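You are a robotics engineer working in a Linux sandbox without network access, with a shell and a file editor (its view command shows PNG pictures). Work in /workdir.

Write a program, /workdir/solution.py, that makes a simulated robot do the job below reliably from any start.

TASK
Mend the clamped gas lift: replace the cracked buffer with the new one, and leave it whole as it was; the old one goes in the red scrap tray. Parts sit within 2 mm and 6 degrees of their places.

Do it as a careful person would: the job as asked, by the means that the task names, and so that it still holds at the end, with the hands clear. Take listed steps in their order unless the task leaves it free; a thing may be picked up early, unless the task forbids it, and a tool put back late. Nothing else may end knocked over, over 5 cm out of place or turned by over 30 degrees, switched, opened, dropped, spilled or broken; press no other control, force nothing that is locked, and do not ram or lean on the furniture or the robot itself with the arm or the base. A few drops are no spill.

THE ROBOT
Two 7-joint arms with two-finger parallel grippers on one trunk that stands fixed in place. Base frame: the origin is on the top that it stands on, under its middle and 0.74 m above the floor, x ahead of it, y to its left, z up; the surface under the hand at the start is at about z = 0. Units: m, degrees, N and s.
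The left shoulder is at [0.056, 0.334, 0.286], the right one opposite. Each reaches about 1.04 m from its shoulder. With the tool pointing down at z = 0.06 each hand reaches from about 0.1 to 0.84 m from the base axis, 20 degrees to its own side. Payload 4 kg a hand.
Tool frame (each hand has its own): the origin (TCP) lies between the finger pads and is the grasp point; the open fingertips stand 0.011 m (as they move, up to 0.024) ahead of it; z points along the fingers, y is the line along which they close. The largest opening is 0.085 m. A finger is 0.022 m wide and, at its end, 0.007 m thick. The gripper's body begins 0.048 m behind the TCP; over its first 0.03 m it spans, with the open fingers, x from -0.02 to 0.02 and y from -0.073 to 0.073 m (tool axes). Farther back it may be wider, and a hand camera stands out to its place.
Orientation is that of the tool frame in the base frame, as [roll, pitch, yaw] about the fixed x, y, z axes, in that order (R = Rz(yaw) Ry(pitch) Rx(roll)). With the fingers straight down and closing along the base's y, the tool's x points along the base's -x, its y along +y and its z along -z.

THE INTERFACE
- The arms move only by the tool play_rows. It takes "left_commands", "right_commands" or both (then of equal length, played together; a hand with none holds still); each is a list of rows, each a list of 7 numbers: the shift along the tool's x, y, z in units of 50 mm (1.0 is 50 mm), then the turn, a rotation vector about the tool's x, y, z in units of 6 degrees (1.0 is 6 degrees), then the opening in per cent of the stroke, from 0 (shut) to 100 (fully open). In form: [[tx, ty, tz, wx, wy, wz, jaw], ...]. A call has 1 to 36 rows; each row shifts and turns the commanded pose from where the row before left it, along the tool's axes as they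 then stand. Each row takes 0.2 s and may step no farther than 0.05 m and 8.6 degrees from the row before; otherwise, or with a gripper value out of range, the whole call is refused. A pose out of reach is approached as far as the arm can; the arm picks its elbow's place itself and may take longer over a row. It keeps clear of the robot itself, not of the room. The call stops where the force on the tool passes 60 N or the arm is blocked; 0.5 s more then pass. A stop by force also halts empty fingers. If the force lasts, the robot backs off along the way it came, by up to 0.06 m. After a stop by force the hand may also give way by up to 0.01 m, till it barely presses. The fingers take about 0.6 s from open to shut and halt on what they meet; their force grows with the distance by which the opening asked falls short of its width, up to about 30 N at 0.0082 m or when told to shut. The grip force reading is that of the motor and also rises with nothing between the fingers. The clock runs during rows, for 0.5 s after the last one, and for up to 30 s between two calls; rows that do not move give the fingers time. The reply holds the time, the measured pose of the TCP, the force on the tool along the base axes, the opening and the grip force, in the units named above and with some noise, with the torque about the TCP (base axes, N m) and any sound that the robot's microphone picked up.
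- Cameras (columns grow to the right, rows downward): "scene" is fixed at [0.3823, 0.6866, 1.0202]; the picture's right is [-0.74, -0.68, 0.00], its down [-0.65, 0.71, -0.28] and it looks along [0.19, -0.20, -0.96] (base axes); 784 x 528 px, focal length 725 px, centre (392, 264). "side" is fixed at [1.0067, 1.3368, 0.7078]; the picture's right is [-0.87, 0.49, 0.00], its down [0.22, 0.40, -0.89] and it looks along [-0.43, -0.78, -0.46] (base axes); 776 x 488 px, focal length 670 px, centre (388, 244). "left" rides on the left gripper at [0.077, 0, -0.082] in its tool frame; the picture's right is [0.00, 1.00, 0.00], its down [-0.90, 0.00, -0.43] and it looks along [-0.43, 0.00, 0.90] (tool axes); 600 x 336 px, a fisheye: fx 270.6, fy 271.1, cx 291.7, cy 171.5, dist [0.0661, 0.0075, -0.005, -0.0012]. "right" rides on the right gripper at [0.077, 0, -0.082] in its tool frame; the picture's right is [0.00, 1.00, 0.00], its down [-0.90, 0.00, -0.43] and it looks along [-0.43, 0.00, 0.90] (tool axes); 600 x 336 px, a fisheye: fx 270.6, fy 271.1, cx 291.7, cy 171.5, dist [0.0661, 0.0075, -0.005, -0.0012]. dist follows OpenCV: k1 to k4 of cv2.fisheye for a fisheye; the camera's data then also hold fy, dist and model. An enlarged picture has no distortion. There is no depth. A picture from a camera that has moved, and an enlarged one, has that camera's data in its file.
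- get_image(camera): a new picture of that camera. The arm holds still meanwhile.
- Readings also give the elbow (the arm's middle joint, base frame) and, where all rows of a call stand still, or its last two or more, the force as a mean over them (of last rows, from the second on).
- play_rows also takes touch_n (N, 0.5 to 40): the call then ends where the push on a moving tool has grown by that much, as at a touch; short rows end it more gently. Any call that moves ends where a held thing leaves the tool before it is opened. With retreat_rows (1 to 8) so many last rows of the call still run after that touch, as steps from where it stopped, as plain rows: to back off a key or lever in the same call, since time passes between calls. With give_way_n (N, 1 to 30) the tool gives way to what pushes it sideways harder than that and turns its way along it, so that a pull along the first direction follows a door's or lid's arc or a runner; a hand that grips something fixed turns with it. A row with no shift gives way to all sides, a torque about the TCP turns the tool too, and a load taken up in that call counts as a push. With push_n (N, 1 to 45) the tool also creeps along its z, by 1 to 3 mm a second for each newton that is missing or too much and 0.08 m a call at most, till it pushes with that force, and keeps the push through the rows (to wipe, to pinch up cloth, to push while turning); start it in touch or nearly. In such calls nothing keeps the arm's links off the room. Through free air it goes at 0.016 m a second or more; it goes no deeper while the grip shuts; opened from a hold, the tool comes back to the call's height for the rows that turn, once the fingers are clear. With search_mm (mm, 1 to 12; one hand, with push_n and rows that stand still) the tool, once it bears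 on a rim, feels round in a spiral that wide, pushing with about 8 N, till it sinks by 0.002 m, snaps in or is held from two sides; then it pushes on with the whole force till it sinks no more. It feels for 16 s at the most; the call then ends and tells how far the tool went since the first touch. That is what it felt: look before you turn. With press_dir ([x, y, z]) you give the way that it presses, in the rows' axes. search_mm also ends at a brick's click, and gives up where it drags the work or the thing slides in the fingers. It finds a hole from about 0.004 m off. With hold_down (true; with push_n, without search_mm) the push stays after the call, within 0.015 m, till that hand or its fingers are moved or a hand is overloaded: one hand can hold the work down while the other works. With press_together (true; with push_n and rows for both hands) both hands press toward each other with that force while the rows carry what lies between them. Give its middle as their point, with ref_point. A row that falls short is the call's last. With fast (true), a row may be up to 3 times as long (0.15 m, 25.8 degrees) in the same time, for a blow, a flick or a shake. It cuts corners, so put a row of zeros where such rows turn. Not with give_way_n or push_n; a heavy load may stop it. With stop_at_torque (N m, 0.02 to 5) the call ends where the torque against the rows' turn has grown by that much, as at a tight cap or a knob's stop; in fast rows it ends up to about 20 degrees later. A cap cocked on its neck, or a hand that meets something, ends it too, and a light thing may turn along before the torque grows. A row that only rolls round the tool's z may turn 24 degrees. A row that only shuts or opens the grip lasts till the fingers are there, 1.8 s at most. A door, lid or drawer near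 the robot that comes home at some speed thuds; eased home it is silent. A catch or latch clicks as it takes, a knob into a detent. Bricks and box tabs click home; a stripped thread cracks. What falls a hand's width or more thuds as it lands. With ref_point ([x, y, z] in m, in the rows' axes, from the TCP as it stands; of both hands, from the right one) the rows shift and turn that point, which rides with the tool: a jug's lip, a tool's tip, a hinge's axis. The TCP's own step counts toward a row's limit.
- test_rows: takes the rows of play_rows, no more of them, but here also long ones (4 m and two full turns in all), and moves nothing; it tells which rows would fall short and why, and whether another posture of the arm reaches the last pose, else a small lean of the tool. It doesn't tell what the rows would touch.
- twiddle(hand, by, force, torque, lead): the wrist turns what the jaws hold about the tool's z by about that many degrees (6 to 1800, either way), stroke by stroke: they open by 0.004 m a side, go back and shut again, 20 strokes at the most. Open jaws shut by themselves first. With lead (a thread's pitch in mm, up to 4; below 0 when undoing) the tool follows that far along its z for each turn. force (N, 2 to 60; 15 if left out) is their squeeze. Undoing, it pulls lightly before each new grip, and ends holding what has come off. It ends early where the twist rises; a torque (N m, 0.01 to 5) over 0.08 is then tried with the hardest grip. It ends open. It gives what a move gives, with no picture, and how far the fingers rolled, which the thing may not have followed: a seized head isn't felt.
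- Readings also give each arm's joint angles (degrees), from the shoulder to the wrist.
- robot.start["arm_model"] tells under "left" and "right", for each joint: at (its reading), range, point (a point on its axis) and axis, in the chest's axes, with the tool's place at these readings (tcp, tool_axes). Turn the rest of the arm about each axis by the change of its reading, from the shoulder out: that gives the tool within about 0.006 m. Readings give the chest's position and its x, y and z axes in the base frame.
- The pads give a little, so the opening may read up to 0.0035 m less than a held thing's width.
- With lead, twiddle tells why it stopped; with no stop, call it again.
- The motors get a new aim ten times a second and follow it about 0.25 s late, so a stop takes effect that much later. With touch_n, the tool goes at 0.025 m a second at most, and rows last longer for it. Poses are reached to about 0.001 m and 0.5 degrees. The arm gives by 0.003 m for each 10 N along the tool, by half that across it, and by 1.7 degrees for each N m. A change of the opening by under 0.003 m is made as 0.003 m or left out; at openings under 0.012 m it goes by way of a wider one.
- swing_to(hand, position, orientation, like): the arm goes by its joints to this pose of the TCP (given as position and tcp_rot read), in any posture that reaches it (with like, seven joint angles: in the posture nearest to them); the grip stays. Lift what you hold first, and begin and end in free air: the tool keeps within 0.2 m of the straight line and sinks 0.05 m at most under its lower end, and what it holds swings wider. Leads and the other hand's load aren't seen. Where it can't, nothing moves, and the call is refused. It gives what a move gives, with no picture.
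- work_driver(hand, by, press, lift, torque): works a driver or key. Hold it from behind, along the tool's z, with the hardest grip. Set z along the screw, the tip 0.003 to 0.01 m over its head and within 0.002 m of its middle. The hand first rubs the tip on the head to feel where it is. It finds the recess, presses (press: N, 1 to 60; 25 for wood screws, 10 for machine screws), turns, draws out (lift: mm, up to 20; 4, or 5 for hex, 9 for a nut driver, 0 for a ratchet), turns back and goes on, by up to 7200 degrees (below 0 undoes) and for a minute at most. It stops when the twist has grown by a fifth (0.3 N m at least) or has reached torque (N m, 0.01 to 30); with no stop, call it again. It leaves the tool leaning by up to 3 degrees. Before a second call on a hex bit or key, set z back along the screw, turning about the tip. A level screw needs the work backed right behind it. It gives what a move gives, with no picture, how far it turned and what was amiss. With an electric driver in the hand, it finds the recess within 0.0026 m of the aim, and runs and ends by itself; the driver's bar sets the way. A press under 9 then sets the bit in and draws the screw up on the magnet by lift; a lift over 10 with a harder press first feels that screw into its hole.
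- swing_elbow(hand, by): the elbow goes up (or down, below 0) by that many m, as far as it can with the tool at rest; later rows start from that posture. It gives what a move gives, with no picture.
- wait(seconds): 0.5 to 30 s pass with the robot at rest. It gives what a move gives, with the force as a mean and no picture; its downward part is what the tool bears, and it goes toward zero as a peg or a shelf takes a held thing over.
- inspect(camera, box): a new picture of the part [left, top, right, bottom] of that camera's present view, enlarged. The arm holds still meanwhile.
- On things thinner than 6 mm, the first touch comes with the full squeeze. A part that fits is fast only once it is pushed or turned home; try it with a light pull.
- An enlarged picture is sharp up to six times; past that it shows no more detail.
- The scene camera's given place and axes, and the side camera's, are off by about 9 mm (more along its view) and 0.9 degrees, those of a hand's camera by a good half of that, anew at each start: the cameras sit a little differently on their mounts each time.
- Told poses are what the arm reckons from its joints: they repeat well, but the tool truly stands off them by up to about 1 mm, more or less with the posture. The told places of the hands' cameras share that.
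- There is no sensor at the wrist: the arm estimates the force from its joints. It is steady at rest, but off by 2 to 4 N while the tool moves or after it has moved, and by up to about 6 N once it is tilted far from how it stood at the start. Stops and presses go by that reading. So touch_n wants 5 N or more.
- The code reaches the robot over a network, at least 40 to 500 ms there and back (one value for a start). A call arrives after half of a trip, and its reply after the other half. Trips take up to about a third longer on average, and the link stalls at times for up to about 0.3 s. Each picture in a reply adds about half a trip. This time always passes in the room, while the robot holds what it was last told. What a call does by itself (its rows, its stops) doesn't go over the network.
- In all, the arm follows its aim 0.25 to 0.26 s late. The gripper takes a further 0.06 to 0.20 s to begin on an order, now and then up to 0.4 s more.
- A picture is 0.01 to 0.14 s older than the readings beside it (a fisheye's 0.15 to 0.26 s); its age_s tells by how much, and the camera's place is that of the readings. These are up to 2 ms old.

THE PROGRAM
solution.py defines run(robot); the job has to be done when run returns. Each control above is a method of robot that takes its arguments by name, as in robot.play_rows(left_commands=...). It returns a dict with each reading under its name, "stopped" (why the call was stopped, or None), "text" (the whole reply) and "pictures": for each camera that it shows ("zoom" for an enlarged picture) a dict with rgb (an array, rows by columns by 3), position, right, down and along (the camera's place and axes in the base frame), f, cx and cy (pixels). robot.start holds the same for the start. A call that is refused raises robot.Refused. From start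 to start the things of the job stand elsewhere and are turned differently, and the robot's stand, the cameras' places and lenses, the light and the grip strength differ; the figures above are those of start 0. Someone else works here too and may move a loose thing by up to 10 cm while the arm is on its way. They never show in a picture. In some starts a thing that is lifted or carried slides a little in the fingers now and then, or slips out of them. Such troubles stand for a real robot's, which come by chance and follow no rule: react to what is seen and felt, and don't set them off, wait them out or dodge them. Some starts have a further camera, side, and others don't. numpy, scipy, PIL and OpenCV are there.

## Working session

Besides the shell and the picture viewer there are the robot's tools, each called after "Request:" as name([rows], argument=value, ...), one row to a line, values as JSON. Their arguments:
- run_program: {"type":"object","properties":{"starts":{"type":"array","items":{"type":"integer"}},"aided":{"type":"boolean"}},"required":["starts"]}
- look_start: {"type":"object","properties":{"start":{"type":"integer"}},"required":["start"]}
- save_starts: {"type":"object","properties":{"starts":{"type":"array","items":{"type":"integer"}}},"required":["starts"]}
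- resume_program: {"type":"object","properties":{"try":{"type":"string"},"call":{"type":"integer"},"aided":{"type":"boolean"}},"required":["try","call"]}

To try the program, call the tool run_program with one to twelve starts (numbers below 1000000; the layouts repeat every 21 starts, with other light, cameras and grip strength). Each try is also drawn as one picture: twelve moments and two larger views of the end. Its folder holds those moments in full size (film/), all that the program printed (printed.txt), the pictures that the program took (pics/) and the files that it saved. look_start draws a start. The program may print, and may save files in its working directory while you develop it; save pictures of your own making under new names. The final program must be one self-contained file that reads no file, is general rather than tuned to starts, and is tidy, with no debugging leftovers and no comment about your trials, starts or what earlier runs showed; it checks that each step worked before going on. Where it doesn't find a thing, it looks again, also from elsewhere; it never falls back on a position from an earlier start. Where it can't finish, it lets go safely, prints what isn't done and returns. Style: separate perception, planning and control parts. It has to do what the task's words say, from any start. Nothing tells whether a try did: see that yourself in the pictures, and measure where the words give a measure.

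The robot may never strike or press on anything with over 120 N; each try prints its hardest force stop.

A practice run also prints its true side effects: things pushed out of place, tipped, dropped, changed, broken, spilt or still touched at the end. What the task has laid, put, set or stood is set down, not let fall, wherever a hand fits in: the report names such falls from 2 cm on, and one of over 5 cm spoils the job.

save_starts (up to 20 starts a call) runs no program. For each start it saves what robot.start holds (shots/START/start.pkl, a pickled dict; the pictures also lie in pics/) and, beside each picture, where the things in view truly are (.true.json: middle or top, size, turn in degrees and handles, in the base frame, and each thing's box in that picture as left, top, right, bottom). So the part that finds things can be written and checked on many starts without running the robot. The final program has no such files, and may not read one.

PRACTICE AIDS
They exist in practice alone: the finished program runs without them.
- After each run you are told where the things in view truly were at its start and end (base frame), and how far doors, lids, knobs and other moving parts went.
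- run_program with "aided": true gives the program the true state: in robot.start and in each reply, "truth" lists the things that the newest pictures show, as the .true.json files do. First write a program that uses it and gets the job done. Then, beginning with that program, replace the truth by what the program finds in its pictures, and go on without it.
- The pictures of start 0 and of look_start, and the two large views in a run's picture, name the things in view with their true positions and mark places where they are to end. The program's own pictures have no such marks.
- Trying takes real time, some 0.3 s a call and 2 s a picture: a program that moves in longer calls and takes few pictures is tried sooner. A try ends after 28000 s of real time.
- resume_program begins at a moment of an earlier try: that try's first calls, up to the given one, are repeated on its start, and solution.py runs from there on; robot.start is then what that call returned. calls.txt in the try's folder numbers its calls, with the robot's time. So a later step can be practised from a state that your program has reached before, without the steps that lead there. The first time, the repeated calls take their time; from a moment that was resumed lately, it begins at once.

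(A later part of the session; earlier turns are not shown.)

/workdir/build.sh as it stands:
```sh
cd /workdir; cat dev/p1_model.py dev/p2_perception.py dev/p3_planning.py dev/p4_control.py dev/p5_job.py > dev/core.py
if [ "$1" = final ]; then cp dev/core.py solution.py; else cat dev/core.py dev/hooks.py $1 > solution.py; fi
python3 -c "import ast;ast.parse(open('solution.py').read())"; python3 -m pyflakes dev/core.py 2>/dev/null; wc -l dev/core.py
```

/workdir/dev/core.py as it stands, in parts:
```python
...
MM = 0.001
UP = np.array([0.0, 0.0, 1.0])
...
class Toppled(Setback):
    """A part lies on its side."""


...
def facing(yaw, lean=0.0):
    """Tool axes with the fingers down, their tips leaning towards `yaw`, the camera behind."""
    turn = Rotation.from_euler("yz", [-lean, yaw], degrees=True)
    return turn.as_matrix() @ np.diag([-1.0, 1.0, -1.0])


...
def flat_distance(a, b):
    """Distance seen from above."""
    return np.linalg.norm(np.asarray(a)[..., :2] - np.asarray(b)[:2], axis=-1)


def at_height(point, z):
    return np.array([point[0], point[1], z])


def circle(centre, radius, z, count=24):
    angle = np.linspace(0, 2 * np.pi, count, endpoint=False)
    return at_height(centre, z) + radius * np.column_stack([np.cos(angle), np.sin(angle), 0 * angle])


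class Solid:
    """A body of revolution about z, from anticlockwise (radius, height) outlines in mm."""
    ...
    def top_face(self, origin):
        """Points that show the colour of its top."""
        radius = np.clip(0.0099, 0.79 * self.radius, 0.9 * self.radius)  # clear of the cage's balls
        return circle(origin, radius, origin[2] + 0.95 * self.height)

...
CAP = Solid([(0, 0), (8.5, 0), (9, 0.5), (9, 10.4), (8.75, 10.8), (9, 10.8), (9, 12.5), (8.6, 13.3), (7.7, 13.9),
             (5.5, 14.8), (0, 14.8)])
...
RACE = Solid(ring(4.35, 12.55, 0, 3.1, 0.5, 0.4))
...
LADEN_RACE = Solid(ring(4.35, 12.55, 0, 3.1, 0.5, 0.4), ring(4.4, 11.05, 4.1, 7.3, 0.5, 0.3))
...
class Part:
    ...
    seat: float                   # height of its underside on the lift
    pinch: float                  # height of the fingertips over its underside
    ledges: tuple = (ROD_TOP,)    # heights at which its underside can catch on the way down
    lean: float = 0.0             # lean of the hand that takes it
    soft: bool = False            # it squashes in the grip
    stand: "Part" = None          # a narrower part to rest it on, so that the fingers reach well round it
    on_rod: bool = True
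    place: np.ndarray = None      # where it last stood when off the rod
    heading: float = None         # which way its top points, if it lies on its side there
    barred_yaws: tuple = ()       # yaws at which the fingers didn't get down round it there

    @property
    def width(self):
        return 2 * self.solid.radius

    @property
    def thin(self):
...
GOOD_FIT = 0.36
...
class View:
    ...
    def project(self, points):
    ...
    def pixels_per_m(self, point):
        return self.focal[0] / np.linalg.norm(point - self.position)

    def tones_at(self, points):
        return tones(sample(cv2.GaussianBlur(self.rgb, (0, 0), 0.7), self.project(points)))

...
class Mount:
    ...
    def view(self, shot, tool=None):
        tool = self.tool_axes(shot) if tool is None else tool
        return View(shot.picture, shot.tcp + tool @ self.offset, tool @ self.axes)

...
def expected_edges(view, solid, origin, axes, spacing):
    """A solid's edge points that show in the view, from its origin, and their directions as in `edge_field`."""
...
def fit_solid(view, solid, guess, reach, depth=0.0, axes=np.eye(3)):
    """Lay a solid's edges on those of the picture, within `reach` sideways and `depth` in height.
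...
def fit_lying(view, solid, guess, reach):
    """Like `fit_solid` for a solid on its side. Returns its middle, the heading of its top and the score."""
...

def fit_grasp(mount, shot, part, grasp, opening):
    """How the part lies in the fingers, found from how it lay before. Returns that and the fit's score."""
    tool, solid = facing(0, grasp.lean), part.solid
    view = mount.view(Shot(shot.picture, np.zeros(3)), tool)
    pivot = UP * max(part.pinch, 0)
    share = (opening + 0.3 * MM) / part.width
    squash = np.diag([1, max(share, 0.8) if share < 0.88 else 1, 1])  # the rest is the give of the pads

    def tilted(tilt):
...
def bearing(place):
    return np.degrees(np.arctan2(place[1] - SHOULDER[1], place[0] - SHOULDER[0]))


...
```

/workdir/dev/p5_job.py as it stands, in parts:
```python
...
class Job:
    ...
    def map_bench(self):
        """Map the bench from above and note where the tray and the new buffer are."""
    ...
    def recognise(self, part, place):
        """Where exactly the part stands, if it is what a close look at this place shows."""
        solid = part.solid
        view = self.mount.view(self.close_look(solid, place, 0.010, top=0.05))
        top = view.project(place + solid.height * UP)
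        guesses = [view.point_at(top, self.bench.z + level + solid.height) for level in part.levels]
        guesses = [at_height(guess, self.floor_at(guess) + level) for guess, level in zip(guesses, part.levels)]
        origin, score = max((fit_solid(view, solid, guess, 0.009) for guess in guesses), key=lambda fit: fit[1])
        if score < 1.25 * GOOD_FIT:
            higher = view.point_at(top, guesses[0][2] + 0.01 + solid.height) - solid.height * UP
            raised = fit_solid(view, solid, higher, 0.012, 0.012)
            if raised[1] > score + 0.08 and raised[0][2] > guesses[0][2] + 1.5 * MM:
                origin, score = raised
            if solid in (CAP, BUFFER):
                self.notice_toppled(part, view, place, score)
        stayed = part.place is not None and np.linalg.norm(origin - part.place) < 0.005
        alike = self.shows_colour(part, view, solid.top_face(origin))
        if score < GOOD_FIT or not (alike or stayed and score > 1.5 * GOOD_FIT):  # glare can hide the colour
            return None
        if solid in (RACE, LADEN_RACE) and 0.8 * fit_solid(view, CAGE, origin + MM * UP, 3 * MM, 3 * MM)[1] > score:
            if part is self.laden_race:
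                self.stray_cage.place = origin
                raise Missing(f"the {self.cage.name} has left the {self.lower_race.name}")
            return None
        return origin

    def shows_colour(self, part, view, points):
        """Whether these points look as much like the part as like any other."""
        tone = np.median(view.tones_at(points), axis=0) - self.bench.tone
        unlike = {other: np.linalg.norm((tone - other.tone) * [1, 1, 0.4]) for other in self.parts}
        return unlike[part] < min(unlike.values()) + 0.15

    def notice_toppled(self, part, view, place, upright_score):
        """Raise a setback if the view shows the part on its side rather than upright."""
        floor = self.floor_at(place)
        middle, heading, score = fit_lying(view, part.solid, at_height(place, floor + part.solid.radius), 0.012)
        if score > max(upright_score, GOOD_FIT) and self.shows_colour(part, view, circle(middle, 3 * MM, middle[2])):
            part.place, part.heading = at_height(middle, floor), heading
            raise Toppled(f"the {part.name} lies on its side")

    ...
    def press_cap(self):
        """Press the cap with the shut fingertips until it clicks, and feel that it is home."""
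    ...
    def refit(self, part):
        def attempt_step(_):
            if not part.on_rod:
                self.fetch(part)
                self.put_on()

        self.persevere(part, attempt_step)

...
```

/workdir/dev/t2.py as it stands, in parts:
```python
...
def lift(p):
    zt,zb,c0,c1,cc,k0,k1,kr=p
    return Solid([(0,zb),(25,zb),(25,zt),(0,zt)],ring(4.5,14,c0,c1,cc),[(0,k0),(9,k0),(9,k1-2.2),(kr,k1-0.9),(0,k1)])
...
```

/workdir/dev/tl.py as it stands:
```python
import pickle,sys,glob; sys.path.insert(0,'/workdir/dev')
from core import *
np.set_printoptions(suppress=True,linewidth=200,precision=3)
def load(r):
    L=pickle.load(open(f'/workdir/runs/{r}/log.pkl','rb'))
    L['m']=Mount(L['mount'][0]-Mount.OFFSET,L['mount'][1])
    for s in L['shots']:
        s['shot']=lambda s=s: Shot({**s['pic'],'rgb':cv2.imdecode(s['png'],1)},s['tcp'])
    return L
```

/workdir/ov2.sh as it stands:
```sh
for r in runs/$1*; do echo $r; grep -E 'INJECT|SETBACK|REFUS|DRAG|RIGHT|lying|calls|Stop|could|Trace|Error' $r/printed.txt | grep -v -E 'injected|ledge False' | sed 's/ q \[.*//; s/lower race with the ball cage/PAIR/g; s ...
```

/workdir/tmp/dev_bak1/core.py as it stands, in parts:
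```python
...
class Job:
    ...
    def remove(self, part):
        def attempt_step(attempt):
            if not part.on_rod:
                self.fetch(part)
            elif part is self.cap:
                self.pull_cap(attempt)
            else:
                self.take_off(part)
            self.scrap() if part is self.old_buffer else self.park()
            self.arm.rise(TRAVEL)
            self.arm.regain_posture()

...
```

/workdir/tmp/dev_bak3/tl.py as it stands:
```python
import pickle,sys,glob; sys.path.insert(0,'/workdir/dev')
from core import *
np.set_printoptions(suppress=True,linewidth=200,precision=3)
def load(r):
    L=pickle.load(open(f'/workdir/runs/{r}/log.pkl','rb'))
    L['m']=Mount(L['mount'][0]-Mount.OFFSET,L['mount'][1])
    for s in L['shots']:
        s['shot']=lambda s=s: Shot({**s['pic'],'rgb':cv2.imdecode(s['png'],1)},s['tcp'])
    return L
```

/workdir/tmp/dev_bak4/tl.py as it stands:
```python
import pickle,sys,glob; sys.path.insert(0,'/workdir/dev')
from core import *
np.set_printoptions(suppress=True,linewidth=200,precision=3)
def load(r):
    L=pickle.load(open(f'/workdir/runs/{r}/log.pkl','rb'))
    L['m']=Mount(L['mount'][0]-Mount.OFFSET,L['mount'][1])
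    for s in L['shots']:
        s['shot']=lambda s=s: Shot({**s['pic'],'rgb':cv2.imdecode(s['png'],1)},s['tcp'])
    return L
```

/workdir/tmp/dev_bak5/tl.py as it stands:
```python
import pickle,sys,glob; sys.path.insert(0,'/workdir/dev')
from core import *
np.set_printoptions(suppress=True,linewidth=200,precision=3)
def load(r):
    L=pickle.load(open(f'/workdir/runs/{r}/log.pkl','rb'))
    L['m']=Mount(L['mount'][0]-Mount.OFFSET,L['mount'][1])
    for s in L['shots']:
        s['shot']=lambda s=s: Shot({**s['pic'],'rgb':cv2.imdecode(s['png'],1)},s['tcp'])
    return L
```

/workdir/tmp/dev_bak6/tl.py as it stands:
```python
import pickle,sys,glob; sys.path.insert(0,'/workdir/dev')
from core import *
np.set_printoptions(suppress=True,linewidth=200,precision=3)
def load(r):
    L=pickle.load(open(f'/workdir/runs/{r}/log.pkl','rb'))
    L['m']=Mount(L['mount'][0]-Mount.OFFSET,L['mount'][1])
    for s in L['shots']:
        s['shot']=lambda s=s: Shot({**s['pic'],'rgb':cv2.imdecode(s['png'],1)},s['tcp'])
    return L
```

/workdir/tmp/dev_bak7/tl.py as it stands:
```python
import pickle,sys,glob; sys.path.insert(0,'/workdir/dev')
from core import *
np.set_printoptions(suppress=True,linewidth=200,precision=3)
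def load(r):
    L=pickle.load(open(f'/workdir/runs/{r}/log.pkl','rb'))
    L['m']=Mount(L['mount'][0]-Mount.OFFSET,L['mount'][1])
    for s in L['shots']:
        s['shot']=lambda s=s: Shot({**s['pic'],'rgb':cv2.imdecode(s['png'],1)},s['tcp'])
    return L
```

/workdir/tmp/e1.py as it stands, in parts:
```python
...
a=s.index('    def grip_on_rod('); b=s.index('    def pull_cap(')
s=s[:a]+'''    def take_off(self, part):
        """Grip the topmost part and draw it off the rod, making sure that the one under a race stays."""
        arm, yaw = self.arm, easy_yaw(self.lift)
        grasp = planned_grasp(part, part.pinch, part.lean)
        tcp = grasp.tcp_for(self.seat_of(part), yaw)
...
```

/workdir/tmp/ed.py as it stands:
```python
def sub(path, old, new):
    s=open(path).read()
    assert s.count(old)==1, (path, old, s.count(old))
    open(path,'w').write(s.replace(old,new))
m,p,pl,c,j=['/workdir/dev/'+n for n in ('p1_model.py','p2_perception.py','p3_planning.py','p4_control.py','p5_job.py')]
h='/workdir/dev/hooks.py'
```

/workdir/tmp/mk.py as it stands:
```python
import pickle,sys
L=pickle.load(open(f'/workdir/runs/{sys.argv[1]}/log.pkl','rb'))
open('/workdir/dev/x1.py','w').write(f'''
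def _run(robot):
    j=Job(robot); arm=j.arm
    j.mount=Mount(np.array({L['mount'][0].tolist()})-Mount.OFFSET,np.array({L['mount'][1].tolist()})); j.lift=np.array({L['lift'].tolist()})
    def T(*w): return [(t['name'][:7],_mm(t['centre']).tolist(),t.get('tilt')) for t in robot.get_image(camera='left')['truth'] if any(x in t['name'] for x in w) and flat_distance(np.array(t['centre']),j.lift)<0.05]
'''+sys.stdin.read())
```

```bash
cd /workdir; sed -i 's/|RIGHT|/|RIGHT|lying|/' ov2.sh; sh ov2.sh 081 130 40 | grep -v 'lying.* 0\.[012][0-9] other'
```

```text
runs/081_start1
[63] INJECT new buffer f -0.27 [617.1 452.  207.3] ([617.0, 452.0, 8.0], 0)
[79] INJECT new buffer f 0.21 [635.5 462.8 207.2] ([643.0, 413.0, 11.0], 90)
[83]   lying [642.3 412.7  12.3] 166 0.60 other end 0.60
[83] recognise : the new buffer lies on its side p [649.6 466.2 206.7] w 0.032
[86]   lying [642.  412.4  12.3] 346 0.59 other end 0.59
[86] recognise : the new buffer lies on its side p [657.  414.2 208. ] w 0.032
[86]   RIGHT [642.  412.4   0.2] 346 (([631.4, 415. ,  47.5]), ([-26.9,   6.7,   0. ]), -194)
[110] INJECT new buffer f 0.42 [664.8 454.5 208.1] ([626.0, 523.0, 11.0], 90)
[114]   lying [624.6 522.   12.3] 56 0.58 other end 0.58
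[114] recognise : the new buffer lies on its side p [679.1 456.6 207.8] w 0.032
[117]   lying [624.9 522.3  12.3] 56 0.56 other end 0.56
[117] recognise : the new buffer lies on its side p [639.5 526.7 208.1] w 0.032
[117]   RIGHT [624.9 522.3   0.2] 56 (([618.7, 513.1,  47.5]), ([-15.5, -23. ,   0. ]), -124)
[162] INJECT cap f 0.43 [628.8 528.8 207.8] ([1138.0, 1568.0, -733.0], 180)
calls 162 pics 42 cpu 14 real 303
runs/081_start11
[63] INJECT new buffer f 0.44 [627.4 434.3 207.3] ([601.0, 512.0, 11.0], 90)
[67]   lying [600.6 511.6  12.3] 346 0.66 other end 0.66
[67] recognise : the new buffer lies on its side p [641.9 436.7 207.1] w 0.0316
[70]   lying [600.2 511.9  12.3] 346 0.55 other end 0.55
[70] recognise : the new buffer lies on its side p [615.  516.5 207.7] w 0.0316
[70]   RIGHT [600.2 511.9   0.3] 346 (([589.5, 514.6,  47.6]), ([-26.9,   6.7,   0. ]), -14)
[78]   lying [577.1 522.4  16.3] 278 0.37 other end 0.37
[79]   lying [599.8 511.7  12.3] 346 0.62 other end 0.62
[79] recognise : the new buffer lies on its side p [587.4 524.  206.8] w 0.0
[82]   lying [600.4 511.6  12.3] 346 0.61 other end 0.61
[82] recognise : the new buffer lies on its side p [614.2 516.7 207.2] w 0.0
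[82]   RIGHT [600.4 511.6   0.3] 346 (([589.8, 514.2,  47.6]), ([-26.9,   6.7,   0. ]), -14)
[97] reach_round : the fingers don't get down round the new buffer p [585.3 517.4  32.6] w 0.0356
[114] INJECT new buffer f 0.36 [627.9 511.8 207.1] ([616.0, 515.0, 8.0], 180)
[131] INJECT new buffer f 0.38 [649.9 512.1 207.6] ([627.0, 507.0, 8.0], 0)
[170] INJECT cap f 0.13 [603.6 442.7 207.5] ([573.0, 420.0, 7.0], 0)
[190] INJECT cap f 0.37 [623.  452.4 207.3] ([606.0, 441.0, 7.0], 0)
[207] INJECT cap f -0.47 [606.5 441.7 206. ] ([610.0, 442.0, 7.0], 0)
calls 228 pics 60 cpu 18 real 382
runs/081_start13
[55]   lying [523.8 410.1  12.1] 334 0.34 other end 0.34
[55] confirm : the new buffer isn't where it was p [543.3 426.1  67.3] w 0.0345
[76] INJECT new buffer f 0.16 [585.1 521.  206.5] ([512.0, 490.0, 8.0], 180)
[96] INJECT new buffer f -0.33 [512.1 489.5 206.9] ([510.0, 492.0, 8.0], 180)
[112] INJECT new buffer f -0.06 [510.6 492.5 208.6] ([514.0, 493.0, 8.0], 180)
[149] INJECT cap f 0.55 [664.5 458.4 206.7] ([473.0, 173.0, 9.0], 86)
[156]   lying [472.6 173.5   9.1] 274 0.45 other end 0.39
[156] recognise : the cap lies on its side p [486.6 167.9 206.4] w 0.0265
[159]   lying [472.5 173.6   9.1] 274 0.44 other end 0.39
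[159] recognise : the cap lies on its side p [486.7 168.  206.3] w 0.0265
[159]   RIGHT [472.5 173.6   0.1] 274 (([471.8, 184.6,  41.3]), ([-1.4, 20.6,  0. ]), -86)
[182] INJECT cap f -0.43 [471.5 181.6 206.7] ([472.0, 131.0, 9.0], 86)
[186]   lying [471.9 131.    9.1] 102 0.51 other end 0.36
[186] recognise : the cap lies on its side p [486.  176.3 207. ] w 0.0265
[189]   lying [471.6 130.8   9.1] 102 0.51 other end 0.32
[189] recognise : the cap lies on its side p [484.6 123.6 206.6] w 0.0265
[189]   RIGHT [471.6 130.8   0.1] 102 (([473.9, 120.1,  41.3]), ([  4.3, -20.2,   0. ]), -78)
[210] INJECT cap f 0.05 [484.5 141.1 207.2] ([556.0, -66.0, 8.0], 70)
[217]   lying [473.9 290.1  13.1] 132 0.31 other end 0.26
[218]   lying [473.9 290.1  13.1] 134 0.31 other end 0.26
[219]   lying [530.4 347.   13.1] 140 0.31 other end 0.25
[223]   lying [473.4 290.2  13.1] 134 0.36 other end 0.26
[224]   lying [531.8 348.8  13.1] 140 0.35 other end 0.27
[225]   lying [473.5 290.   13.1] 132 0.36 other end 0.26
[228]   lying [469.6 285.8  13.1] 132 0.32 other end 0.28
[230]   lying [454.9 332.   13.1] 142 0.31 other end 0.28
[233]   lying [529.7 346.1  13.1] 132 0.39 other end 0.32
[233] recognise : the cap lies on its side p [705.7 507.2 240.1] w 0.0265
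[236]   lying [530.5 347.3  13.1] 138 0.31 other end 0.24
[237]   lying [531.4 347.9  13.1] 136 0.32 other end 0.25
[238]   lying [474.5 290.9  13.1] 132 0.32 other end 0.27
[239]   lying [536.3 353.5  13.1] 144 0.31 other end 0.25
runs/081_start15
[63] INJECT new buffer f -0.09 [494.7 481.2 206.5] ([519.0, 341.0, 8.0], 0)
[83] INJECT new buffer f 0.58 [628.6 437.7 206.7] ([598.0, 411.0, 12.0], 0)
[103] INJECT new buffer f 0.38 [640.5 447.3 206.6] ([621.0, 500.0, 8.0], 0)
[144] INJECT cap f 0.03 [572.5 536.4 207.3] ([490.0, 517.0, 7.0], 180)
[164] INJECT cap f 0.29 [552.1 514.6 207.2] ([514.0, 517.0, 7.0], 180)
[184] INJECT cap f 0.23 [558.8 515.8 207.6] ([505.0, 518.0, 9.0], 86)
[188]   lying [505.2 517.8  10.6] 40 0.53 other end 0.34
[188] recognise : the cap lies on its side p [572.9 520.1 207.8] w 0.0255
[191]   lying [505.2 517.9  10.6] 38 0.46 other end 0.41
[191] recognise : the cap lies on its side p [519.7 523.  207.7] w 0.0255
[191]   RIGHT [505.2 517.9   1.6] 38 (([496.6, 511.1,  42.8]), ([-16.3, -12.7,   0. ]), -142)
calls 220 pics 61 cpu 15 real 397
runs/081_start3
[63] INJECT new buffer f -0.14 [566.9 500.8 207. ] ([524.0, 572.0, 11.0], 90)
[67]   lying [523.2 571.7  12.3] 96 0.64 other end 0.64
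[67] recognise : the new buffer lies on its side p [581.  505.4 206.4] w 0.0329
[70]   lying [523.1 571.9  12.3] 96 0.68 other end 0.68
[70] recognise : the new buffer lies on its side p [536.5 578.5 206.7] w 0.0329
[70]   RIGHT [523.1 571.9   0.3] 96 (([523.8, 564.9,  47.6]), ([  2.9, -27.6,   0. ]), -174)
[93] INJECT new buffer f -0.42 [526.1 555.2 205.7] ([509.0, 563.0, 11.0], 90)
[96]   lying [510.  557.7  12.3] 258 0.30 other end 0.30
[97]   lying [507.9 562.6  12.3] 346 0.60 other end 0.60
[97] recognise : the new buffer lies on its side p [539.3 561.4 206.8] w 0.0319
[100]   lying [508.3 562.6  12.3] 346 0.62 other end 0.62
[100] recognise : the new buffer lies on its side p [521.7 569.1 207.3] w 0.0319
[100]   RIGHT [508.3 562.6   0.3] 346 (([515.1, 560.9,  47.6]), ([26.9, -6.7,  0. ]), -104)
[123] INJECT new buffer f 0.28 [577.2 544.1 207.6] ([543.0, 553.0, 8.0], 0)
[164] INJECT cap f 0.43 [640.4 462.5 207.1] []
[184] INJECT cap f -0.43 [596.6 346.7 206.4] ([585.0, 329.0, 9.0], 89)
[188]   lying [584.4 328.4   9.3] 50 0.60 other end 0.32
[188] recognise : the cap lies on its side p [611.9 347.5 206.8] w 0.0264
[191]   lying [584.7 328.4   9.3] 50 0.57 other end 0.32
[191] recognise : the cap lies on its side p [600.1 328.4 206.6] w 0.0264
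[191]   RIGHT [584.7 328.4   0.3] 50 None
[191]   DRAG [584.7 328.4   0.3] (([567.7, 350.6,  21.4]), ([ 0., 35.,  0.]), -323, 0.05)
[204]   lying [584.1 327.2   9.3] 46 0.58 other end 0.33
[204] recognise : the cap lies on its side p [600.5 364.2 207.2] w 0.0503
[207]   lying [583.7 327.5   9.3] 46 0.53 other end 0.33
[207] recognise : the cap lies on its side p [598.9 327.1 207. ] w 0.0503
[207]   RIGHT [583.7 327.5   0.3] 46 None
[207]   DRAG [583.7 327.5   0.3] (([566.8, 349.8,  21.4]), ([ 0., 35.,  0.]), -323, 0.05)
[220]   lying [578.5 334.    9.3] 34 0.58 other end 0.31
[220] recognise : the cap lies on its side p [599.1 364.4 206.6] w 0.0503
[223]   lying [578.4 333.9   9.3] 34 0.55 other end 0.36
[223] recognise : the cap lies on its side p [593.9 333.9 206.4] w 0.0503
[223]   RIGHT [578.4 333.9   0.3] 34 (([569.2, 327.8,  41.5]), ([-17.2, -11.6,   0. ]), -146)
[246] INJECT cap f -0.48 [568.9 328.1 206.4] ([615.0, 363.0, 9.0], 86)
runs/081_start5
[63] INJECT new buffer f 0.02 [485.2 482.5 206.3] ([578.0, 482.0, 12.0], 90)
[67]   lying [577.4 481.1  12.3] 16 0.67 other end 0.67
[67] recognise : the new buffer lies on its side p [499.4 487.5 206.8] w 0.0324
[70]   lying [577.6 481.   12.3] 16 0.59 other end 0.59
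[70] recognise : the new buffer lies on its side p [591.8 485.3 206.6] w 0.0324
[70]   RIGHT [577.6 481.    0.2] 16 (([570.9, 479. ,  47.5]), ([-26.6,  -7.6,   0. ]), -74)
[93] INJECT new buffer f -0.07 [560.9 476.6 207.4] ([561.0, 477.0, 8.0], 0)
[109] INJECT new buffer f 0.14 [581.1 481.8 207. ] ([573.0, 478.0, 8.0], 0)
[146] INJECT cap f 0.05 [576.  539.9 206. ] ([-48.0, 1549.0, -732.0], 174)
calls 146 pics 35 cpu 11 real 270
```

```bash
cd /workdir; grep -E 'seen cap' runs/081_start15/printed.txt | cut -c1-150 | head; cd dev; python3 - <<'EOF'
import sys; sys.argv=['x']
from tl import *
L=load('081_start15'); ims=[]
for s in L['shots']:
    if 'recognise' in s['why'] and 125<s['n']<175:
        ims.append(cv2.resize(s['shot']().picture['rgb'],(260,260),interpolation=cv2.INTER_AREA)[...,::-1]); print(s['n'],end=' ')
cv2.imwrite('/workdir/tmp/a.png',np.hstack(ims[:6]))
EOF
```

```text
[131]   seen cap [568.4 536.2   1.6] -> [569.2 537.6   1.6] [0.67] [0.95, -0.2, -0.99] | yaw -79 lean 0 room 12
[134]   seen cap [569.2 537.6   1.6] -> [569.  537.3   1.6] [0.61] [0.92, -0.17, -0.81] | yaw -0 lean 0 room 12
[147]   seen cap [572.5 536.4   1.6] -> None [0.01, 0.02] [0.0, 0.0, -0.01] | yaw -0 lean 0 room 12
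[148]   seen cap [490.4 516.2   1.6] -> [490.1 516.6   1.6] [0.73] [1.02, -0.21, -0.84] | 490,516:1.19 638,366:0.66 570,338:0.61 598,466:0.53
[151]   seen cap [490.1 516.6   1.6] -> [490.6 516.8   1.6] [0.69] [1.08, -0.23, -0.9] | yaw -0 lean 0 room 12
[154]   seen cap [490.6 516.8   1.6] -> [489.2 517.8   1.6] [0.56] [0.61, -0.11, -0.39] | yaw -224 lean 0 room 4
[167]   seen cap [552.1 514.6   1.6] -> None [0.02, 0.05] [0.01, 0.0, -0.07] | yaw -224 lean 0 room 4
[168]   seen cap [514.4 516.2   1.6] -> [515.  517.2   1.6] [0.73] [1.06, -0.23, -0.85] | 514,516:1.21 574,340:0.54 636,366:0.52 600,466:0.48
[171]   seen cap [515.  517.2   1.6] -> [515.3 517.3   1.6] [0.69] [1.08, -0.24, -0.93] | yaw -224 lean 0 room 4
[174]   seen cap [515.3 517.3   1.6] -> [514.3 518.    1.6] [0.57] [0.63, -0.11, -0.37] | yaw -218 lean 0 room 12
131 134 147 148 151 154 167 168 171 174 
```

View /workdir/tmp/a.png

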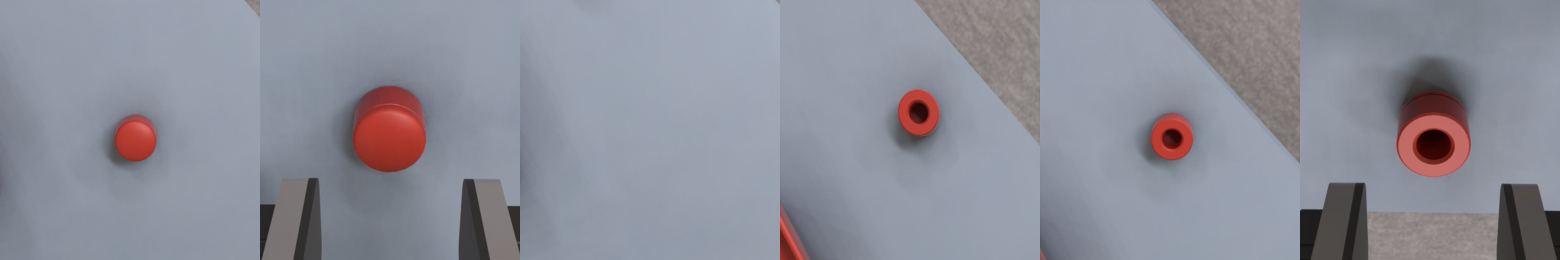

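```bash
cd /workdir/dev; cat > t31.py <<'EOF'
from tl import *
import os
from multiprocessing import Pool
def one(r):
  try: L=load(r)
  except Exception as e: return []
  out=[]
  for s in L['shots']:
    if 'recognise' not in s['why']: continue
    T=[t for t in s['truth'] or [] if 'cap' in t['name'] and t['centre'][2]<0.02]
    if not T: continue
    if any('race' in t['name'] and flat_distance(np.array(t['centre']),T[0]['centre'])<0.02 for t in s['truth']): continue
    v=L['m'].view(s['shot']()); o=at_height(T[0]['centre'],L['lift'][2])
    if np.abs(v.project(o)-v.size/2).max()>0.25*v.size[0]: continue
    o,sc=fit_solid(v,CAP,o,0.005)
    if sc<0.36: continue
    a=np.median(v.tones_at(circle(o,2*MM,o[2]+CAP.height)),axis=0)-np.median(v.tones_at(CAP.top_face(o)),axis=0)
    out.append((T[0].get('tilt'),round(float(a[2]),2),r,s['n']))
  return out
R=[os.path.basename(d) for k in sys.argv[1:] for d in sorted(glob.glob('/workdir/runs/%s_*'%k))]
with Pool(4) as p: A=sum(p.map(one,R),[])
up=np.array([a[1] for a in A if a[0]<10]); print(len(up),np.percentile(up,[0,1,50,100])); print([a for a in A if a[0]>=10 and a[0]>100])
EOF
python3 t31.py 062 063 065 073 081
```

```text
126 [-0.45  -0.325  0.02   0.29 ]
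[(180, -1.27, '081_start15', 148), (180, -1.06, '081_start15', 151), (180, -2.13, '081_start15', 154), (180, -1.16, '081_start15', 168), (180, -1.09, '081_start15', 171), (180, -2.16, '081_start15', 174)]
```

```bash
cd /workdir/tmp; python3 - <<'EOF'
from ed import *
sub(j, '''        if score > max(upright_score, GOOD_FIT) and self.shows_colour(part, view, circle(middle, 3 * MM, middle[2])):
''', '''        flank = circle(middle, 3 * MM, middle[2])
        if score > max(upright_score, 1.2 * GOOD_FIT) and self.shows_colour(part, view, flank):
''')
sub(j, '''            return None
        if solid in (RACE, LADEN_RACE) and''', '''            return None
        if solid is CAP and shows_bore(view, solid, origin):
            part.place, part.heading = origin, bearing(origin)
            raise Toppled("the cap stands upside down")
        if solid in (RACE, LADEN_RACE) and''')
sub(p, '''def fit_grasp(mount''', '''def shows_bore(view, solid, origin):
    """Whether the middle of a solid's top is much darker than the rest of it."""
    middle, rest = circle(origin, 2 * MM, origin[2] + solid.height), solid.top_face(origin)
    return np.median(view.tones_at(middle)[:, 2]) < np.median(view.tones_at(rest)[:, 2]) - 0.75


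def fit_grasp(mount''')
sub(m, '"""A part lies on its side."""', '"""A part lies on its side or stands upside down."""')
sub(m, "# which way its top points, if it lies on its side there", "# which way its top points, if it has toppled there")
EOF
cd ..; python3 tmp/mk.py 081_start15 <<'EOF'
    arm.opening=arm.width; j.map_bench(); j.cap.on_rod=j.cap_is_fast=False; j.cap.place=np.array([0.552,0.515,j.lift[2]])
    j.refit(j.cap); j.press_cap()
EOF
sh build.sh dev/x1.py
```

```text
1715 dev/core.py
```

Request:
resume_program(try="081_start15", call=164, aided=true)

```text
start 15: the program ran to its end; ended at 414 s after 68 calls; force stops 0; side effects: none; picture: runs/082_start15/film.png
truly, at the start (base frame, m): new buffer middle [0.494, 0.481, 0.008], turned -172.0 degrees; outer sleeve middle [0.708, 0.508, 0.094], turned -135.0 degrees; copper washer middle [0.708, 0.508, 0.153], turned -135.0 degrees; retaining cap middle [0.708, 0.508, 0.163], turned -135.0 degrees; scrap tray top [0.581, 0.409, 0.004], turned -68.0 degrees
truly, at the end (base frame, m): new buffer middle [0.521, 0.296, 0.008], turned 46.0 degrees; outer sleeve middle [0.708, 0.508, 0.094], turned -135.0 degrees; copper washer middle [0.708, 0.508, 0.153], turned -135.0 degrees; retaining cap middle [0.708, 0.508, 0.163], turned 138.0 degrees; scrap tray top [0.581, 0.408, 0.004], turned -68.0 degrees; red scrap tray middle [0.581, 0.408, 0.013], turned -68.0 degrees; leaflet middle [0.73, 0.265, 0.133], turned -137.0 degrees
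```

```bash
cd /workdir; sh ov2.sh 082 130 40
```

```text
runs/082_start15
[9]   lying [527.1 519.   10.6] 208 0.18 other end 0.14
[10] recognise : the cap stands upside down p [565.5 520.6 206.4] w 0.0851
[13] recognise : the cap stands upside down p [528.4 522.8 207.4] w 0.0851
[13]   RIGHT [515.4 517.5   1.6] 21.77038500956998 (([505.2, 513.4,  42.8]), ([-19.2,  -7.7,   0. ]), -158)
[23]   lying [504.9 514.7  10.6] 26 0.46 other end 0.44
[23] recognise : the cap lies on its side p [509.6 515.4 206.9] w 0.0
[26]   lying [504.9 514.5  10.6] 30 0.46 other end 0.42
[26] recognise : the cap lies on its side p [518.2 520.3 206.3] w 0.0
[26]   RIGHT [504.9 514.5   1.6] 30 (([495.4, 509. ,  42.8]), ([-17.9, -10.3,   0. ]), -150)
calls 68 pics 17 cpu 6 real 148
```

```bash
cd /workdir/dev; cat > t32.py <<'EOF'
from tl import *
import os
O=[(8.5, 0), (9, 0.5), (9, 10.4), (8.75, 10.8), (9, 10.8), (9, 12.5), (8.6, 13.3), (7.7, 13.9),(5.5, 14.8), (0, 14.8)]
S={'old':CAP,'bore':Solid([(0,8),(4.3,8),(4.3,0.5),(4.8,0)]+O),
 'plain':Solid([(0,8),(4.3,8),(4.3,0),(8.5,0),(9,0.5),(9, 10.4), (8.75, 10.8), (9, 10.8),(9,12.5),(8.6,13.3),(7.7,13.9),(5.5,14.8),(0,14.8)])}
def fit(v,solid,h,mid):
    axes=Rotation.from_euler('yz',[90,h],degrees=True).as_matrix(); half=axes@UP*solid.height/2
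    return fit_solid(v,solid,mid-half,2*MM,axes=axes)[1]
for r in ('081_start3','081_start13','081_start15','082_start15'):
  L=load(r)
  for s in L['shots']:
    if 'recognise' not in s['why']: continue
    T=[t for t in s['truth'] or [] if 'cap' in t['name'] and 0<t['centre'][2]<0.02 and 80<t['tilt']<100]
    if not T: continue
    v=L['m'].view(s['shot']()); o=at_height(T[0]['centre'],L['lift'][2]+0.009)
    if np.abs(v.project(o)-v.size/2).max()>0.25*v.size[0]: continue
    row=[]
    for k,solid in S.items():
        m,h,sc=fit_lying(v,solid,o,0.012); row.append('%s %d %.2f/%.2f'%(k,h,sc,max(fit(v,solid,h+180+t,m) for t in(-4,0,4))))
    print(r[4:],s['n'],'true',(T[0]['yaw']-90)%360,*row)
EOF
python3 t32.py
```

```text
start3 187 true 49.0 old 50 0.61/0.32 bore 50 0.61/0.37 plain 50 0.61/0.36
start3 188 true 49.0 old 50 0.60/0.32 bore 50 0.60/0.36 plain 50 0.60/0.36
start3 191 true 49.0 old 50 0.57/0.31 bore 50 0.58/0.31 plain 50 0.58/0.31
start3 204 true 45.0 old 46 0.59/0.32 bore 46 0.59/0.36 plain 46 0.59/0.36
start3 207 true 45.0 old 46 0.53/0.33 bore 46 0.54/0.33 plain 46 0.54/0.33
start3 219 true 33.0 old 34 0.57/0.31 bore 34 0.59/0.31 plain 34 0.58/0.31
start3 220 true 33.0 old 34 0.58/0.31 bore 34 0.59/0.31 plain 34 0.59/0.31
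start3 223 true 33.0 old 34 0.55/0.36 bore 34 0.56/0.36 plain 34 0.56/0.36
start3 250 true 322.0 old 134 0.51/0.48 bore 134 0.51/0.48 plain 134 0.51/0.47
start3 253 true 322.0 old 134 0.51/0.48 bore 134 0.51/0.49 plain 134 0.51/0.48
start3 266 true 321.0 old 312 0.49/0.44 bore 312 0.49/0.44 plain 312 0.48/0.44
start3 269 true 321.0 old 132 0.50/0.45 bore 132 0.50/0.48 plain 132 0.50/0.44
start3 282 true 321.0 old 312 0.50/0.45 bore 312 0.50/0.45 plain 312 0.50/0.45
start3 285 true 321.0 old 132 0.52/0.49 bore 132 0.52/0.49 plain 132 0.52/0.48
start13 153 true 278.0 old 274 0.61/0.56 bore 274 0.61/0.56 plain 274 0.62/0.56
start13 156 true 278.0 old 274 0.45/0.39 bore 274 0.44/0.39 plain 274 0.44/0.39
start13 159 true 278.0 old 274 0.44/0.39 bore 274 0.44/0.39 plain 274 0.43/0.39
start13 186 true 279.0 old 102 0.51/0.36 bore 102 0.51/0.31 plain 102 0.51/0.33
start13 189 true 279.0 old 100 0.51/0.32 bore 100 0.51/0.30 plain 100 0.51/0.31
start15 188 true 228.0 old 40 0.53/0.33 bore 40 0.56/0.33 plain 40 0.55/0.33
start15 191 true 228.0 old 38 0.46/0.41 bore 38 0.46/0.41 plain 38 0.45/0.41
start15 23 true 206.0 old 26 0.46/0.44 bore 28 0.47/0.44 plain 28 0.45/0.44
start15 26 true 206.0 old 30 0.46/0.42 bore 28 0.45/0.42 plain 30 0.44/0.42
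```

```bash
cd /workdir/dev; cat > t33.py <<'EOF'
from tl import *
ims=[]
for r,ns in (('081_start3',(191,253,266,285)),('081_start13',(159,)),('082_start15',(26,))):
  L=load(r)
  for s in L['shots']:
    if s['n'] not in ns: continue
    T=[t for t in s['truth'] or [] if 'cap' in t['name']]
    v=L['m'].view(s['shot']()); o=at_height(T[0]['centre'],L['lift'][2]+0.009)
    m,h,sc=fit_lying(v,CAP,o,0.012)
    axes=Rotation.from_euler('yz',[90,h],degrees=True).as_matrix(); org=m-axes@UP*CAP.height/2
    pts,_=expected_edges(v,CAP,org,axes,MM); c=v.project(m); k=v.pixels_per_m(m)*0.016
    M=np.array([[130/k,0,130-c[0]*130/k],[0,130/k,130-c[1]*130/k]])
    im=cv2.warpAffine(v.rgb,M,(260,260))[...,::-1].copy(); im2=im.copy()
    for p in v.project(org+pts): cv2.circle(im2,tuple((M@[*p,1]).round().astype(int)),1,(0,255,0),-1)
    ims.append(np.vstack([im,im2]))
    a=axes@UP; xs=np.arange(-6,6.1,0.25)*MM
    print(s['n'],h,(v.tones_at(m+0.009*UP+xs[:,None]*a)[:,2]*10).round().astype(int))
cv2.imwrite('/workdir/tmp/a.png',np.hstack(ims))
EOF
python3 t33.py
```

```text
191 50 [41 41 41 41 41 41 41 41 42 42 41 42 41 41 42 42 42 41 41 41 41 41 42 42 42 42 42 41 41 42 42 41 41 41 42 39 34 40 42 42 42 41 41 42 41 41 40 40 40]
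253 134 [43 43 43 43 43 43 43 43 43 43 43 43 43 43 43 43 43 43 43 43 43 43 43 43 43 43 43 43 43 43 43 43 43 43 43 43 45 45 46 46 44 41 43 44 44 45 46 47 48]
266 312 [43 43 43 43 43 43 43 43 43 43 43 43 43 43 43 43 43 43 43 43 43 43 43 42 43 43 43 43 43 43 43 43 43 43 42 36 36 42 43 43 43 43 43 42 42 42 42 47 47]
285 132 [43 43 43 43 43 43 43 43 43 43 43 42 43 43 43 42 42 42 43 43 43 43 43 43 43 43 43 43 43 43 43 43 43 43 43 43 44 44 45 45 42 42 43 43 45 46 47 47 48]
159 274 [42 42 42 42 42 42 42 42 42 42 42 42 42 42 42 42 42 42 42 42 42 42 42 42 42 42 42 42 42 42 43 42 42 42 42 40 38 40 42 42 42 42 42 42 42 42 42 41 42]
26 30 [40 40 40 40 40 40 40 40 40 40 40 40 40 40 40 40 40 40 40 40 40 40 40 40 40 40 40 40 40 40 40 40 40 40 40 39 34 36 39 40 40 40 40 39 39 38 38 38 39]
```

View /workdir/tmp/a.png

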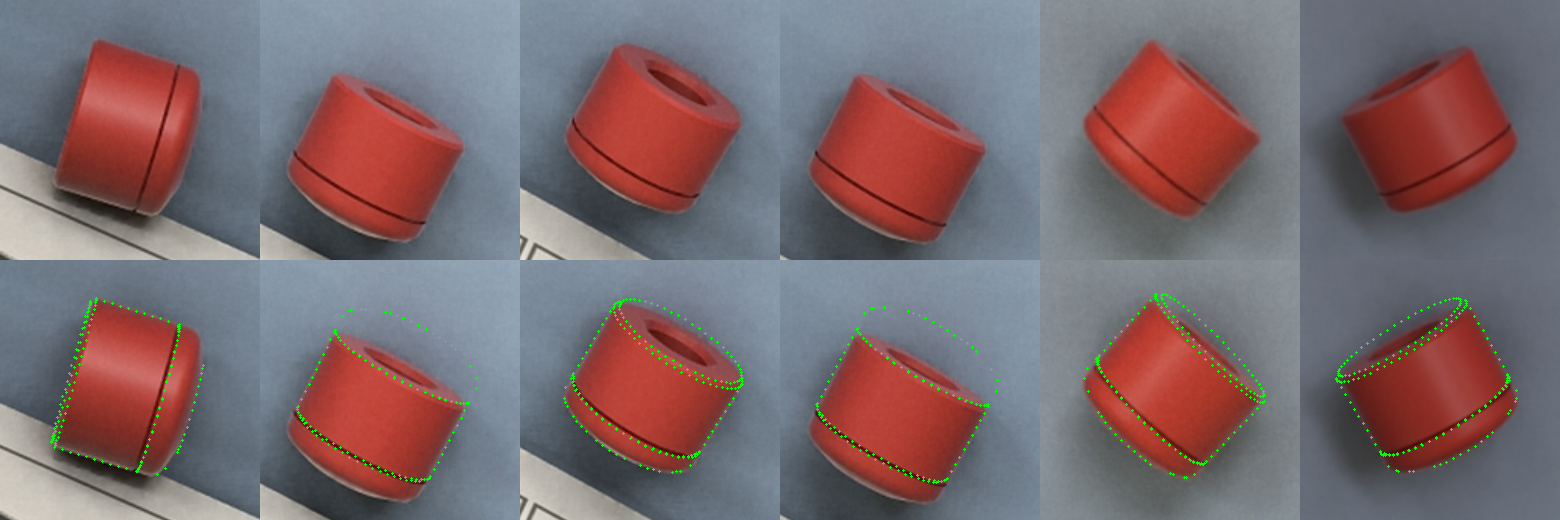

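```bash
cd /workdir/dev; cat > t32.py <<'EOF'
from tl import *
import os
from multiprocessing import Pool
D=[(9,12.5),(8.6,13.3),(7.7,13.9),(5.5,14.8),(0,14.8)]
S={'sharp':Solid([(0,0),(9,0),(9, 10.4), (8.75, 10.8), (9, 10.8)]+D),
 'groove':Solid([(0,0),(8.9,0),(9,10.25),(8.6,10.25),(8.6,10.8),(9,10.8)]+D),
 'both':Solid([(0,8),(4.5,8),(4.5,0),(9,0),(9,10.25),(8.6,10.25),(8.6,10.8),(9,10.8)]+D)}
def fit(v,solid,h,mid,reach):
    axes=Rotation.from_euler('yz',[90,h],degrees=True).as_matrix(); half=axes@UP*solid.height/2
    o,s=fit_solid(v,solid,mid-half,reach,axes=axes); return s,h,o+half
H={187:50,188:50,191:50,204:46,207:46,219:34,220:34,223:34,250:313,253:313,266:312,269:312,282:312,285:312,153:274,156:274,159:274,186:101,189:101,23:28,26:28}
def one(a):
    r,n=a; L=load(r); s=[s for s in L['shots'] if s['n']==n][0]
    T=[t for t in s['truth'] or [] if 'cap' in t['name']]
    v=L['m'].view(s['shot']()); o=at_height(T[0]['centre'],L['lift'][2]+0.009); h=H[n] if r!='081_start15' else 39
    return r[4:],n,*['%s %.2f/%.2f'%(k,*[max(fit(v,solid,h+e+t,o,0.01)[0] for t in(-4,0,4)) for e in(0,180)]) for k,solid in S.items()]
J=[('081_start3',n) for n in(187,191,207,223,250,253,266,269,285)]+[('081_start13',n) for n in(153,156,159,189)]+[('081_start15',188),('081_start15',191),('082_start15',23),('082_start15',26)]
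with Pool(4) as p:
    for x in p.map(one,J): print(*x)
EOF
python3 t32.py
```

```text
start3 187 sharp 0.58/0.47 groove 0.43/0.52 both 0.44/0.54
start3 191 sharp 0.57/0.53 groove 0.55/0.52 both 0.57/0.51
start3 207 sharp 0.53/0.52 groove 0.52/0.50 both 0.54/0.51
start3 223 sharp 0.56/0.53 groove 0.58/0.37 both 0.58/0.48
start3 250 sharp 0.50/0.47 groove 0.52/0.51 both 0.51/0.45
start3 253 sharp 0.52/0.48 groove 0.54/0.50 both 0.52/0.44
start3 266 sharp 0.50/0.44 groove 0.52/0.47 both 0.51/0.42
start3 269 sharp 0.50/0.47 groove 0.51/0.43 both 0.50/0.42
start3 285 sharp 0.51/0.49 groove 0.53/0.42 both 0.51/0.38
start13 153 sharp 0.65/0.54 groove 0.67/0.53 both 0.66/0.47
start13 156 sharp 0.45/0.46 groove 0.38/0.39 both 0.46/0.41
start13 159 sharp 0.45/0.45 groove 0.39/0.39 both 0.45/0.41
start13 189 sharp 0.44/0.40 groove 0.41/0.38 both 0.37/0.40
start15 188 sharp 0.51/0.47 groove 0.52/0.48 both 0.52/0.48
start15 191 sharp 0.48/0.47 groove 0.42/0.42 both 0.48/0.41
start15 23 sharp 0.49/0.46 groove 0.44/0.45 both 0.45/0.40
start15 26 sharp 0.48/0.45 groove 0.44/0.43 both 0.44/0.38
```

```bash
cd /workdir/tmp; python3 - <<'EOF'
from ed import *
sub(p, '''def shows_bore(''', '''def mind_groove(view, middle, heading):
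    """A lying cap's middle and heading once more: its outline fits either way round, but its dark groove doesn't."""
    offsets, along = np.arange(-9.5, 5.5, 0.25) * MM, -facing(heading)[:, 0]
    light = view.tones_at(middle + CAP.radius * UP + offsets[:, None] * along)[:, 2]
    groove = offsets[3 + np.argmax(np.minimum(light[:-6], light[6:]) - light[3:-3])]
    return (middle, heading) if groove > 0 else (middle + (groove + 3.2 * MM) * along, heading + 180)


def shows_bore(''')
sub(j, '''            part.place, part.heading = at_height(middle, floor), heading
''', '''            if part is self.cap:
                middle, heading = mind_groove(view, middle, heading)
            part.place, part.heading = at_height(middle, floor), heading
''')
EOF
cd ..; sh build.sh; cd dev; cat > t32.py <<'EOF'
from tl import *
for r in ('081_start3','081_start13','081_start15','082_start15'):
  L=load(r)
  for s in L['shots']:
    if 'recognise' not in s['why']: continue
    T=[t for t in s['truth'] or [] if 'cap' in t['name'] and 0<t['centre'][2]<0.02 and 80<t['tilt']<100]
    if not T: continue
    v=L['m'].view(s['shot']()); o=at_height(T[0]['centre'],L['lift'][2]+0.009)
    if np.abs(v.project(o)-v.size/2).max()>0.25*v.size[0]: continue
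    m,h,sc=fit_lying(v,CAP,o,0.012); m2,h2=mind_groove(v,m,h)
    print(r[4:],s['n'],h,h2%360,'%.2f'%sc,((m2-o)*1e3).round(1)[:2],end=' | ')
EOF
python3 t32.py
```

```text
1725 dev/core.py
start3 187 50 50 0.61 [-0.5 -0.6] | start3 188 50 50 0.60 [-0.6 -0.5] | start3 191 50 50 0.57 [-0.3 -0.6] | start3 204 46 46 0.59 [-0.9 -0.8] | start3 207 46 46 0.53 [-1.3 -0.5] | start3 219 34 34 0.57 [-0.5 -0.1] | start3 220 34 34 0.58 [-0.5 -0. ] | start3 223 34 34 0.55 [-0.6 -0. ] | start3 250 134 314 0.51 [-0.8  0.4] | start3 253 134 314 0.51 [-0.3  0.7] | start3 266 312 312 0.49 [-1.3 -0.5] | start3 269 132 312 0.50 [-1.6  0.1] | start3 282 312 312 0.50 [-1.4 -0.1] | start3 285 132 312 0.52 [-1.6 -0. ] | start13 153 274 274 0.61 [-0.6 -1.5] | start13 156 274 274 0.45 [-0.3  0.5] | start13 159 274 274 0.44 [-0.5  0.6] | start13 186 102 282 0.51 [-0.4  0.9] | start13 189 100 100 0.51 [-0.5 -0.3] | start15 188 40 40 0.53 [ 0.2 -0.2] | start15 191 38 38 0.46 [ 0.2 -0.1] | start15 23 26 26 0.46 [-0.1 -0.2] | start15 26 30 30 0.46 [-0.1 -0.5] | 
```

```bash
cd /workdir/dev; sed -i "s/for r,ns in .*/for r,ns in (('081_start13',(186,189)),):/; s/xs=np.arange(-6,6.1,0.25)/xs=np.arange(-9.5,5.5,0.25)/" t33.py; python3 t33.py
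```

```text
186 102 [47 47 47 47 47 46 46 46 46 44 43 42 42 42 42 42 42 42 42 42 42 42 42 41 41 42 42 41 41 41 42 42 42 42 42 42 42 41 41 42 42 42 42 42 42 42 42 42 42 42 41 41 41 42 42 42 43 44 44 45]
189 100 [46 46 46 46 46 45 45 45 45 44 43 42 42 42 42 41 42 42 42 42 42 42 42 42 41 41 42 42 42 42 42 42 42 41 42 42 42 42 42 42 42 42 42 42 42 42 42 42 42 41 41 42 42 42 41 42 42 43 43 44]
```

View /workdir/tmp/a.png

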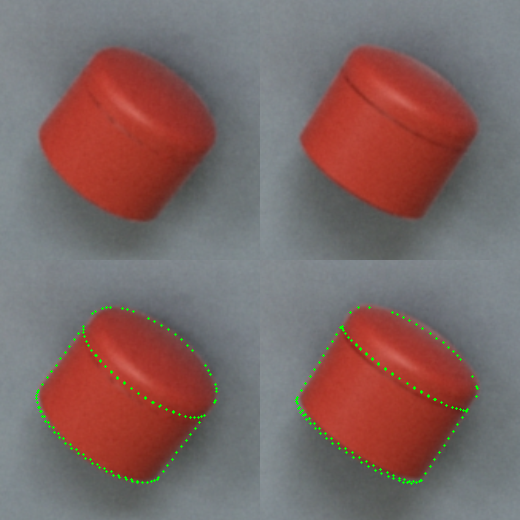

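```bash
cd /workdir/tmp; python3 - <<'EOF'
from ed import *
sub(p, '''    offsets, along = np.arange(-9.5, 5.5, 0.25) * MM, -facing(heading)[:, 0]
''', '''    offsets, along = np.arange(-9.5, 0, 0.25) * MM, -facing(heading)[:, 0]
''')
sub(p, '''    groove = offsets[3 + np.argmax(np.minimum(light[:-6], light[6:]) - light[3:-3])]
    return (middle, heading) if groove > 0 else (middle + (groove + 3.2 * MM) * along, heading + 180)
''', '''    dips = np.minimum(light[:-6], light[6:]) - light[3:-3]
    if dips.max() < 0.2:
        return middle, heading
    return middle + (offsets[3 + dips.argmax()] + 3.2 * MM) * along, heading + 180
''')
sub(p, '"""A lying cap\'s middle and heading once more: its outline fits either way round, but its dark groove doesn\'t."""',
       '"""A lying cap\'s outline fits either way round: turn it about if its dark groove shows in the lower half."""')
EOF
cd ..; sh build.sh; cd dev; python3 t32.py
```

```text
1727 dev/core.py
start3 187 50 50 0.61 [-0.5 -0.6] | start3 188 50 50 0.60 [-0.6 -0.5] | start3 191 50 50 0.57 [-0.3 -0.6] | start3 204 46 46 0.59 [-0.9 -0.8] | start3 207 46 46 0.53 [-1.3 -0.5] | start3 219 34 34 0.57 [-0.5 -0.1] | start3 220 34 34 0.58 [-0.5 -0. ] | start3 223 34 214 0.55 [-4.6 -2.7] | start3 250 134 314 0.51 [-0.8  0.4] | start3 253 134 314 0.51 [-0.3  0.7] | start3 266 312 312 0.49 [-1.3 -0.5] | start3 269 132 312 0.50 [-1.6  0.1] | start3 282 312 312 0.50 [-1.4 -0.1] | start3 285 132 312 0.52 [-1.6 -0. ] | start13 153 274 274 0.61 [-0.6 -1.5] | start13 156 274 274 0.45 [-0.3  0.5] | start13 159 274 274 0.44 [-0.5  0.6] | start13 186 102 102 0.51 [-0.2 -0. ] | start13 189 100 100 0.51 [-0.5 -0.3] | start15 188 40 40 0.53 [ 0.2 -0.2] | start15 191 38 218 0.46 [-3.8 -3.2] | start15 23 26 206 0.46 [-5.1 -2.7] | start15 26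 30 210 0.46 [-4.5 -3. ] | 
```

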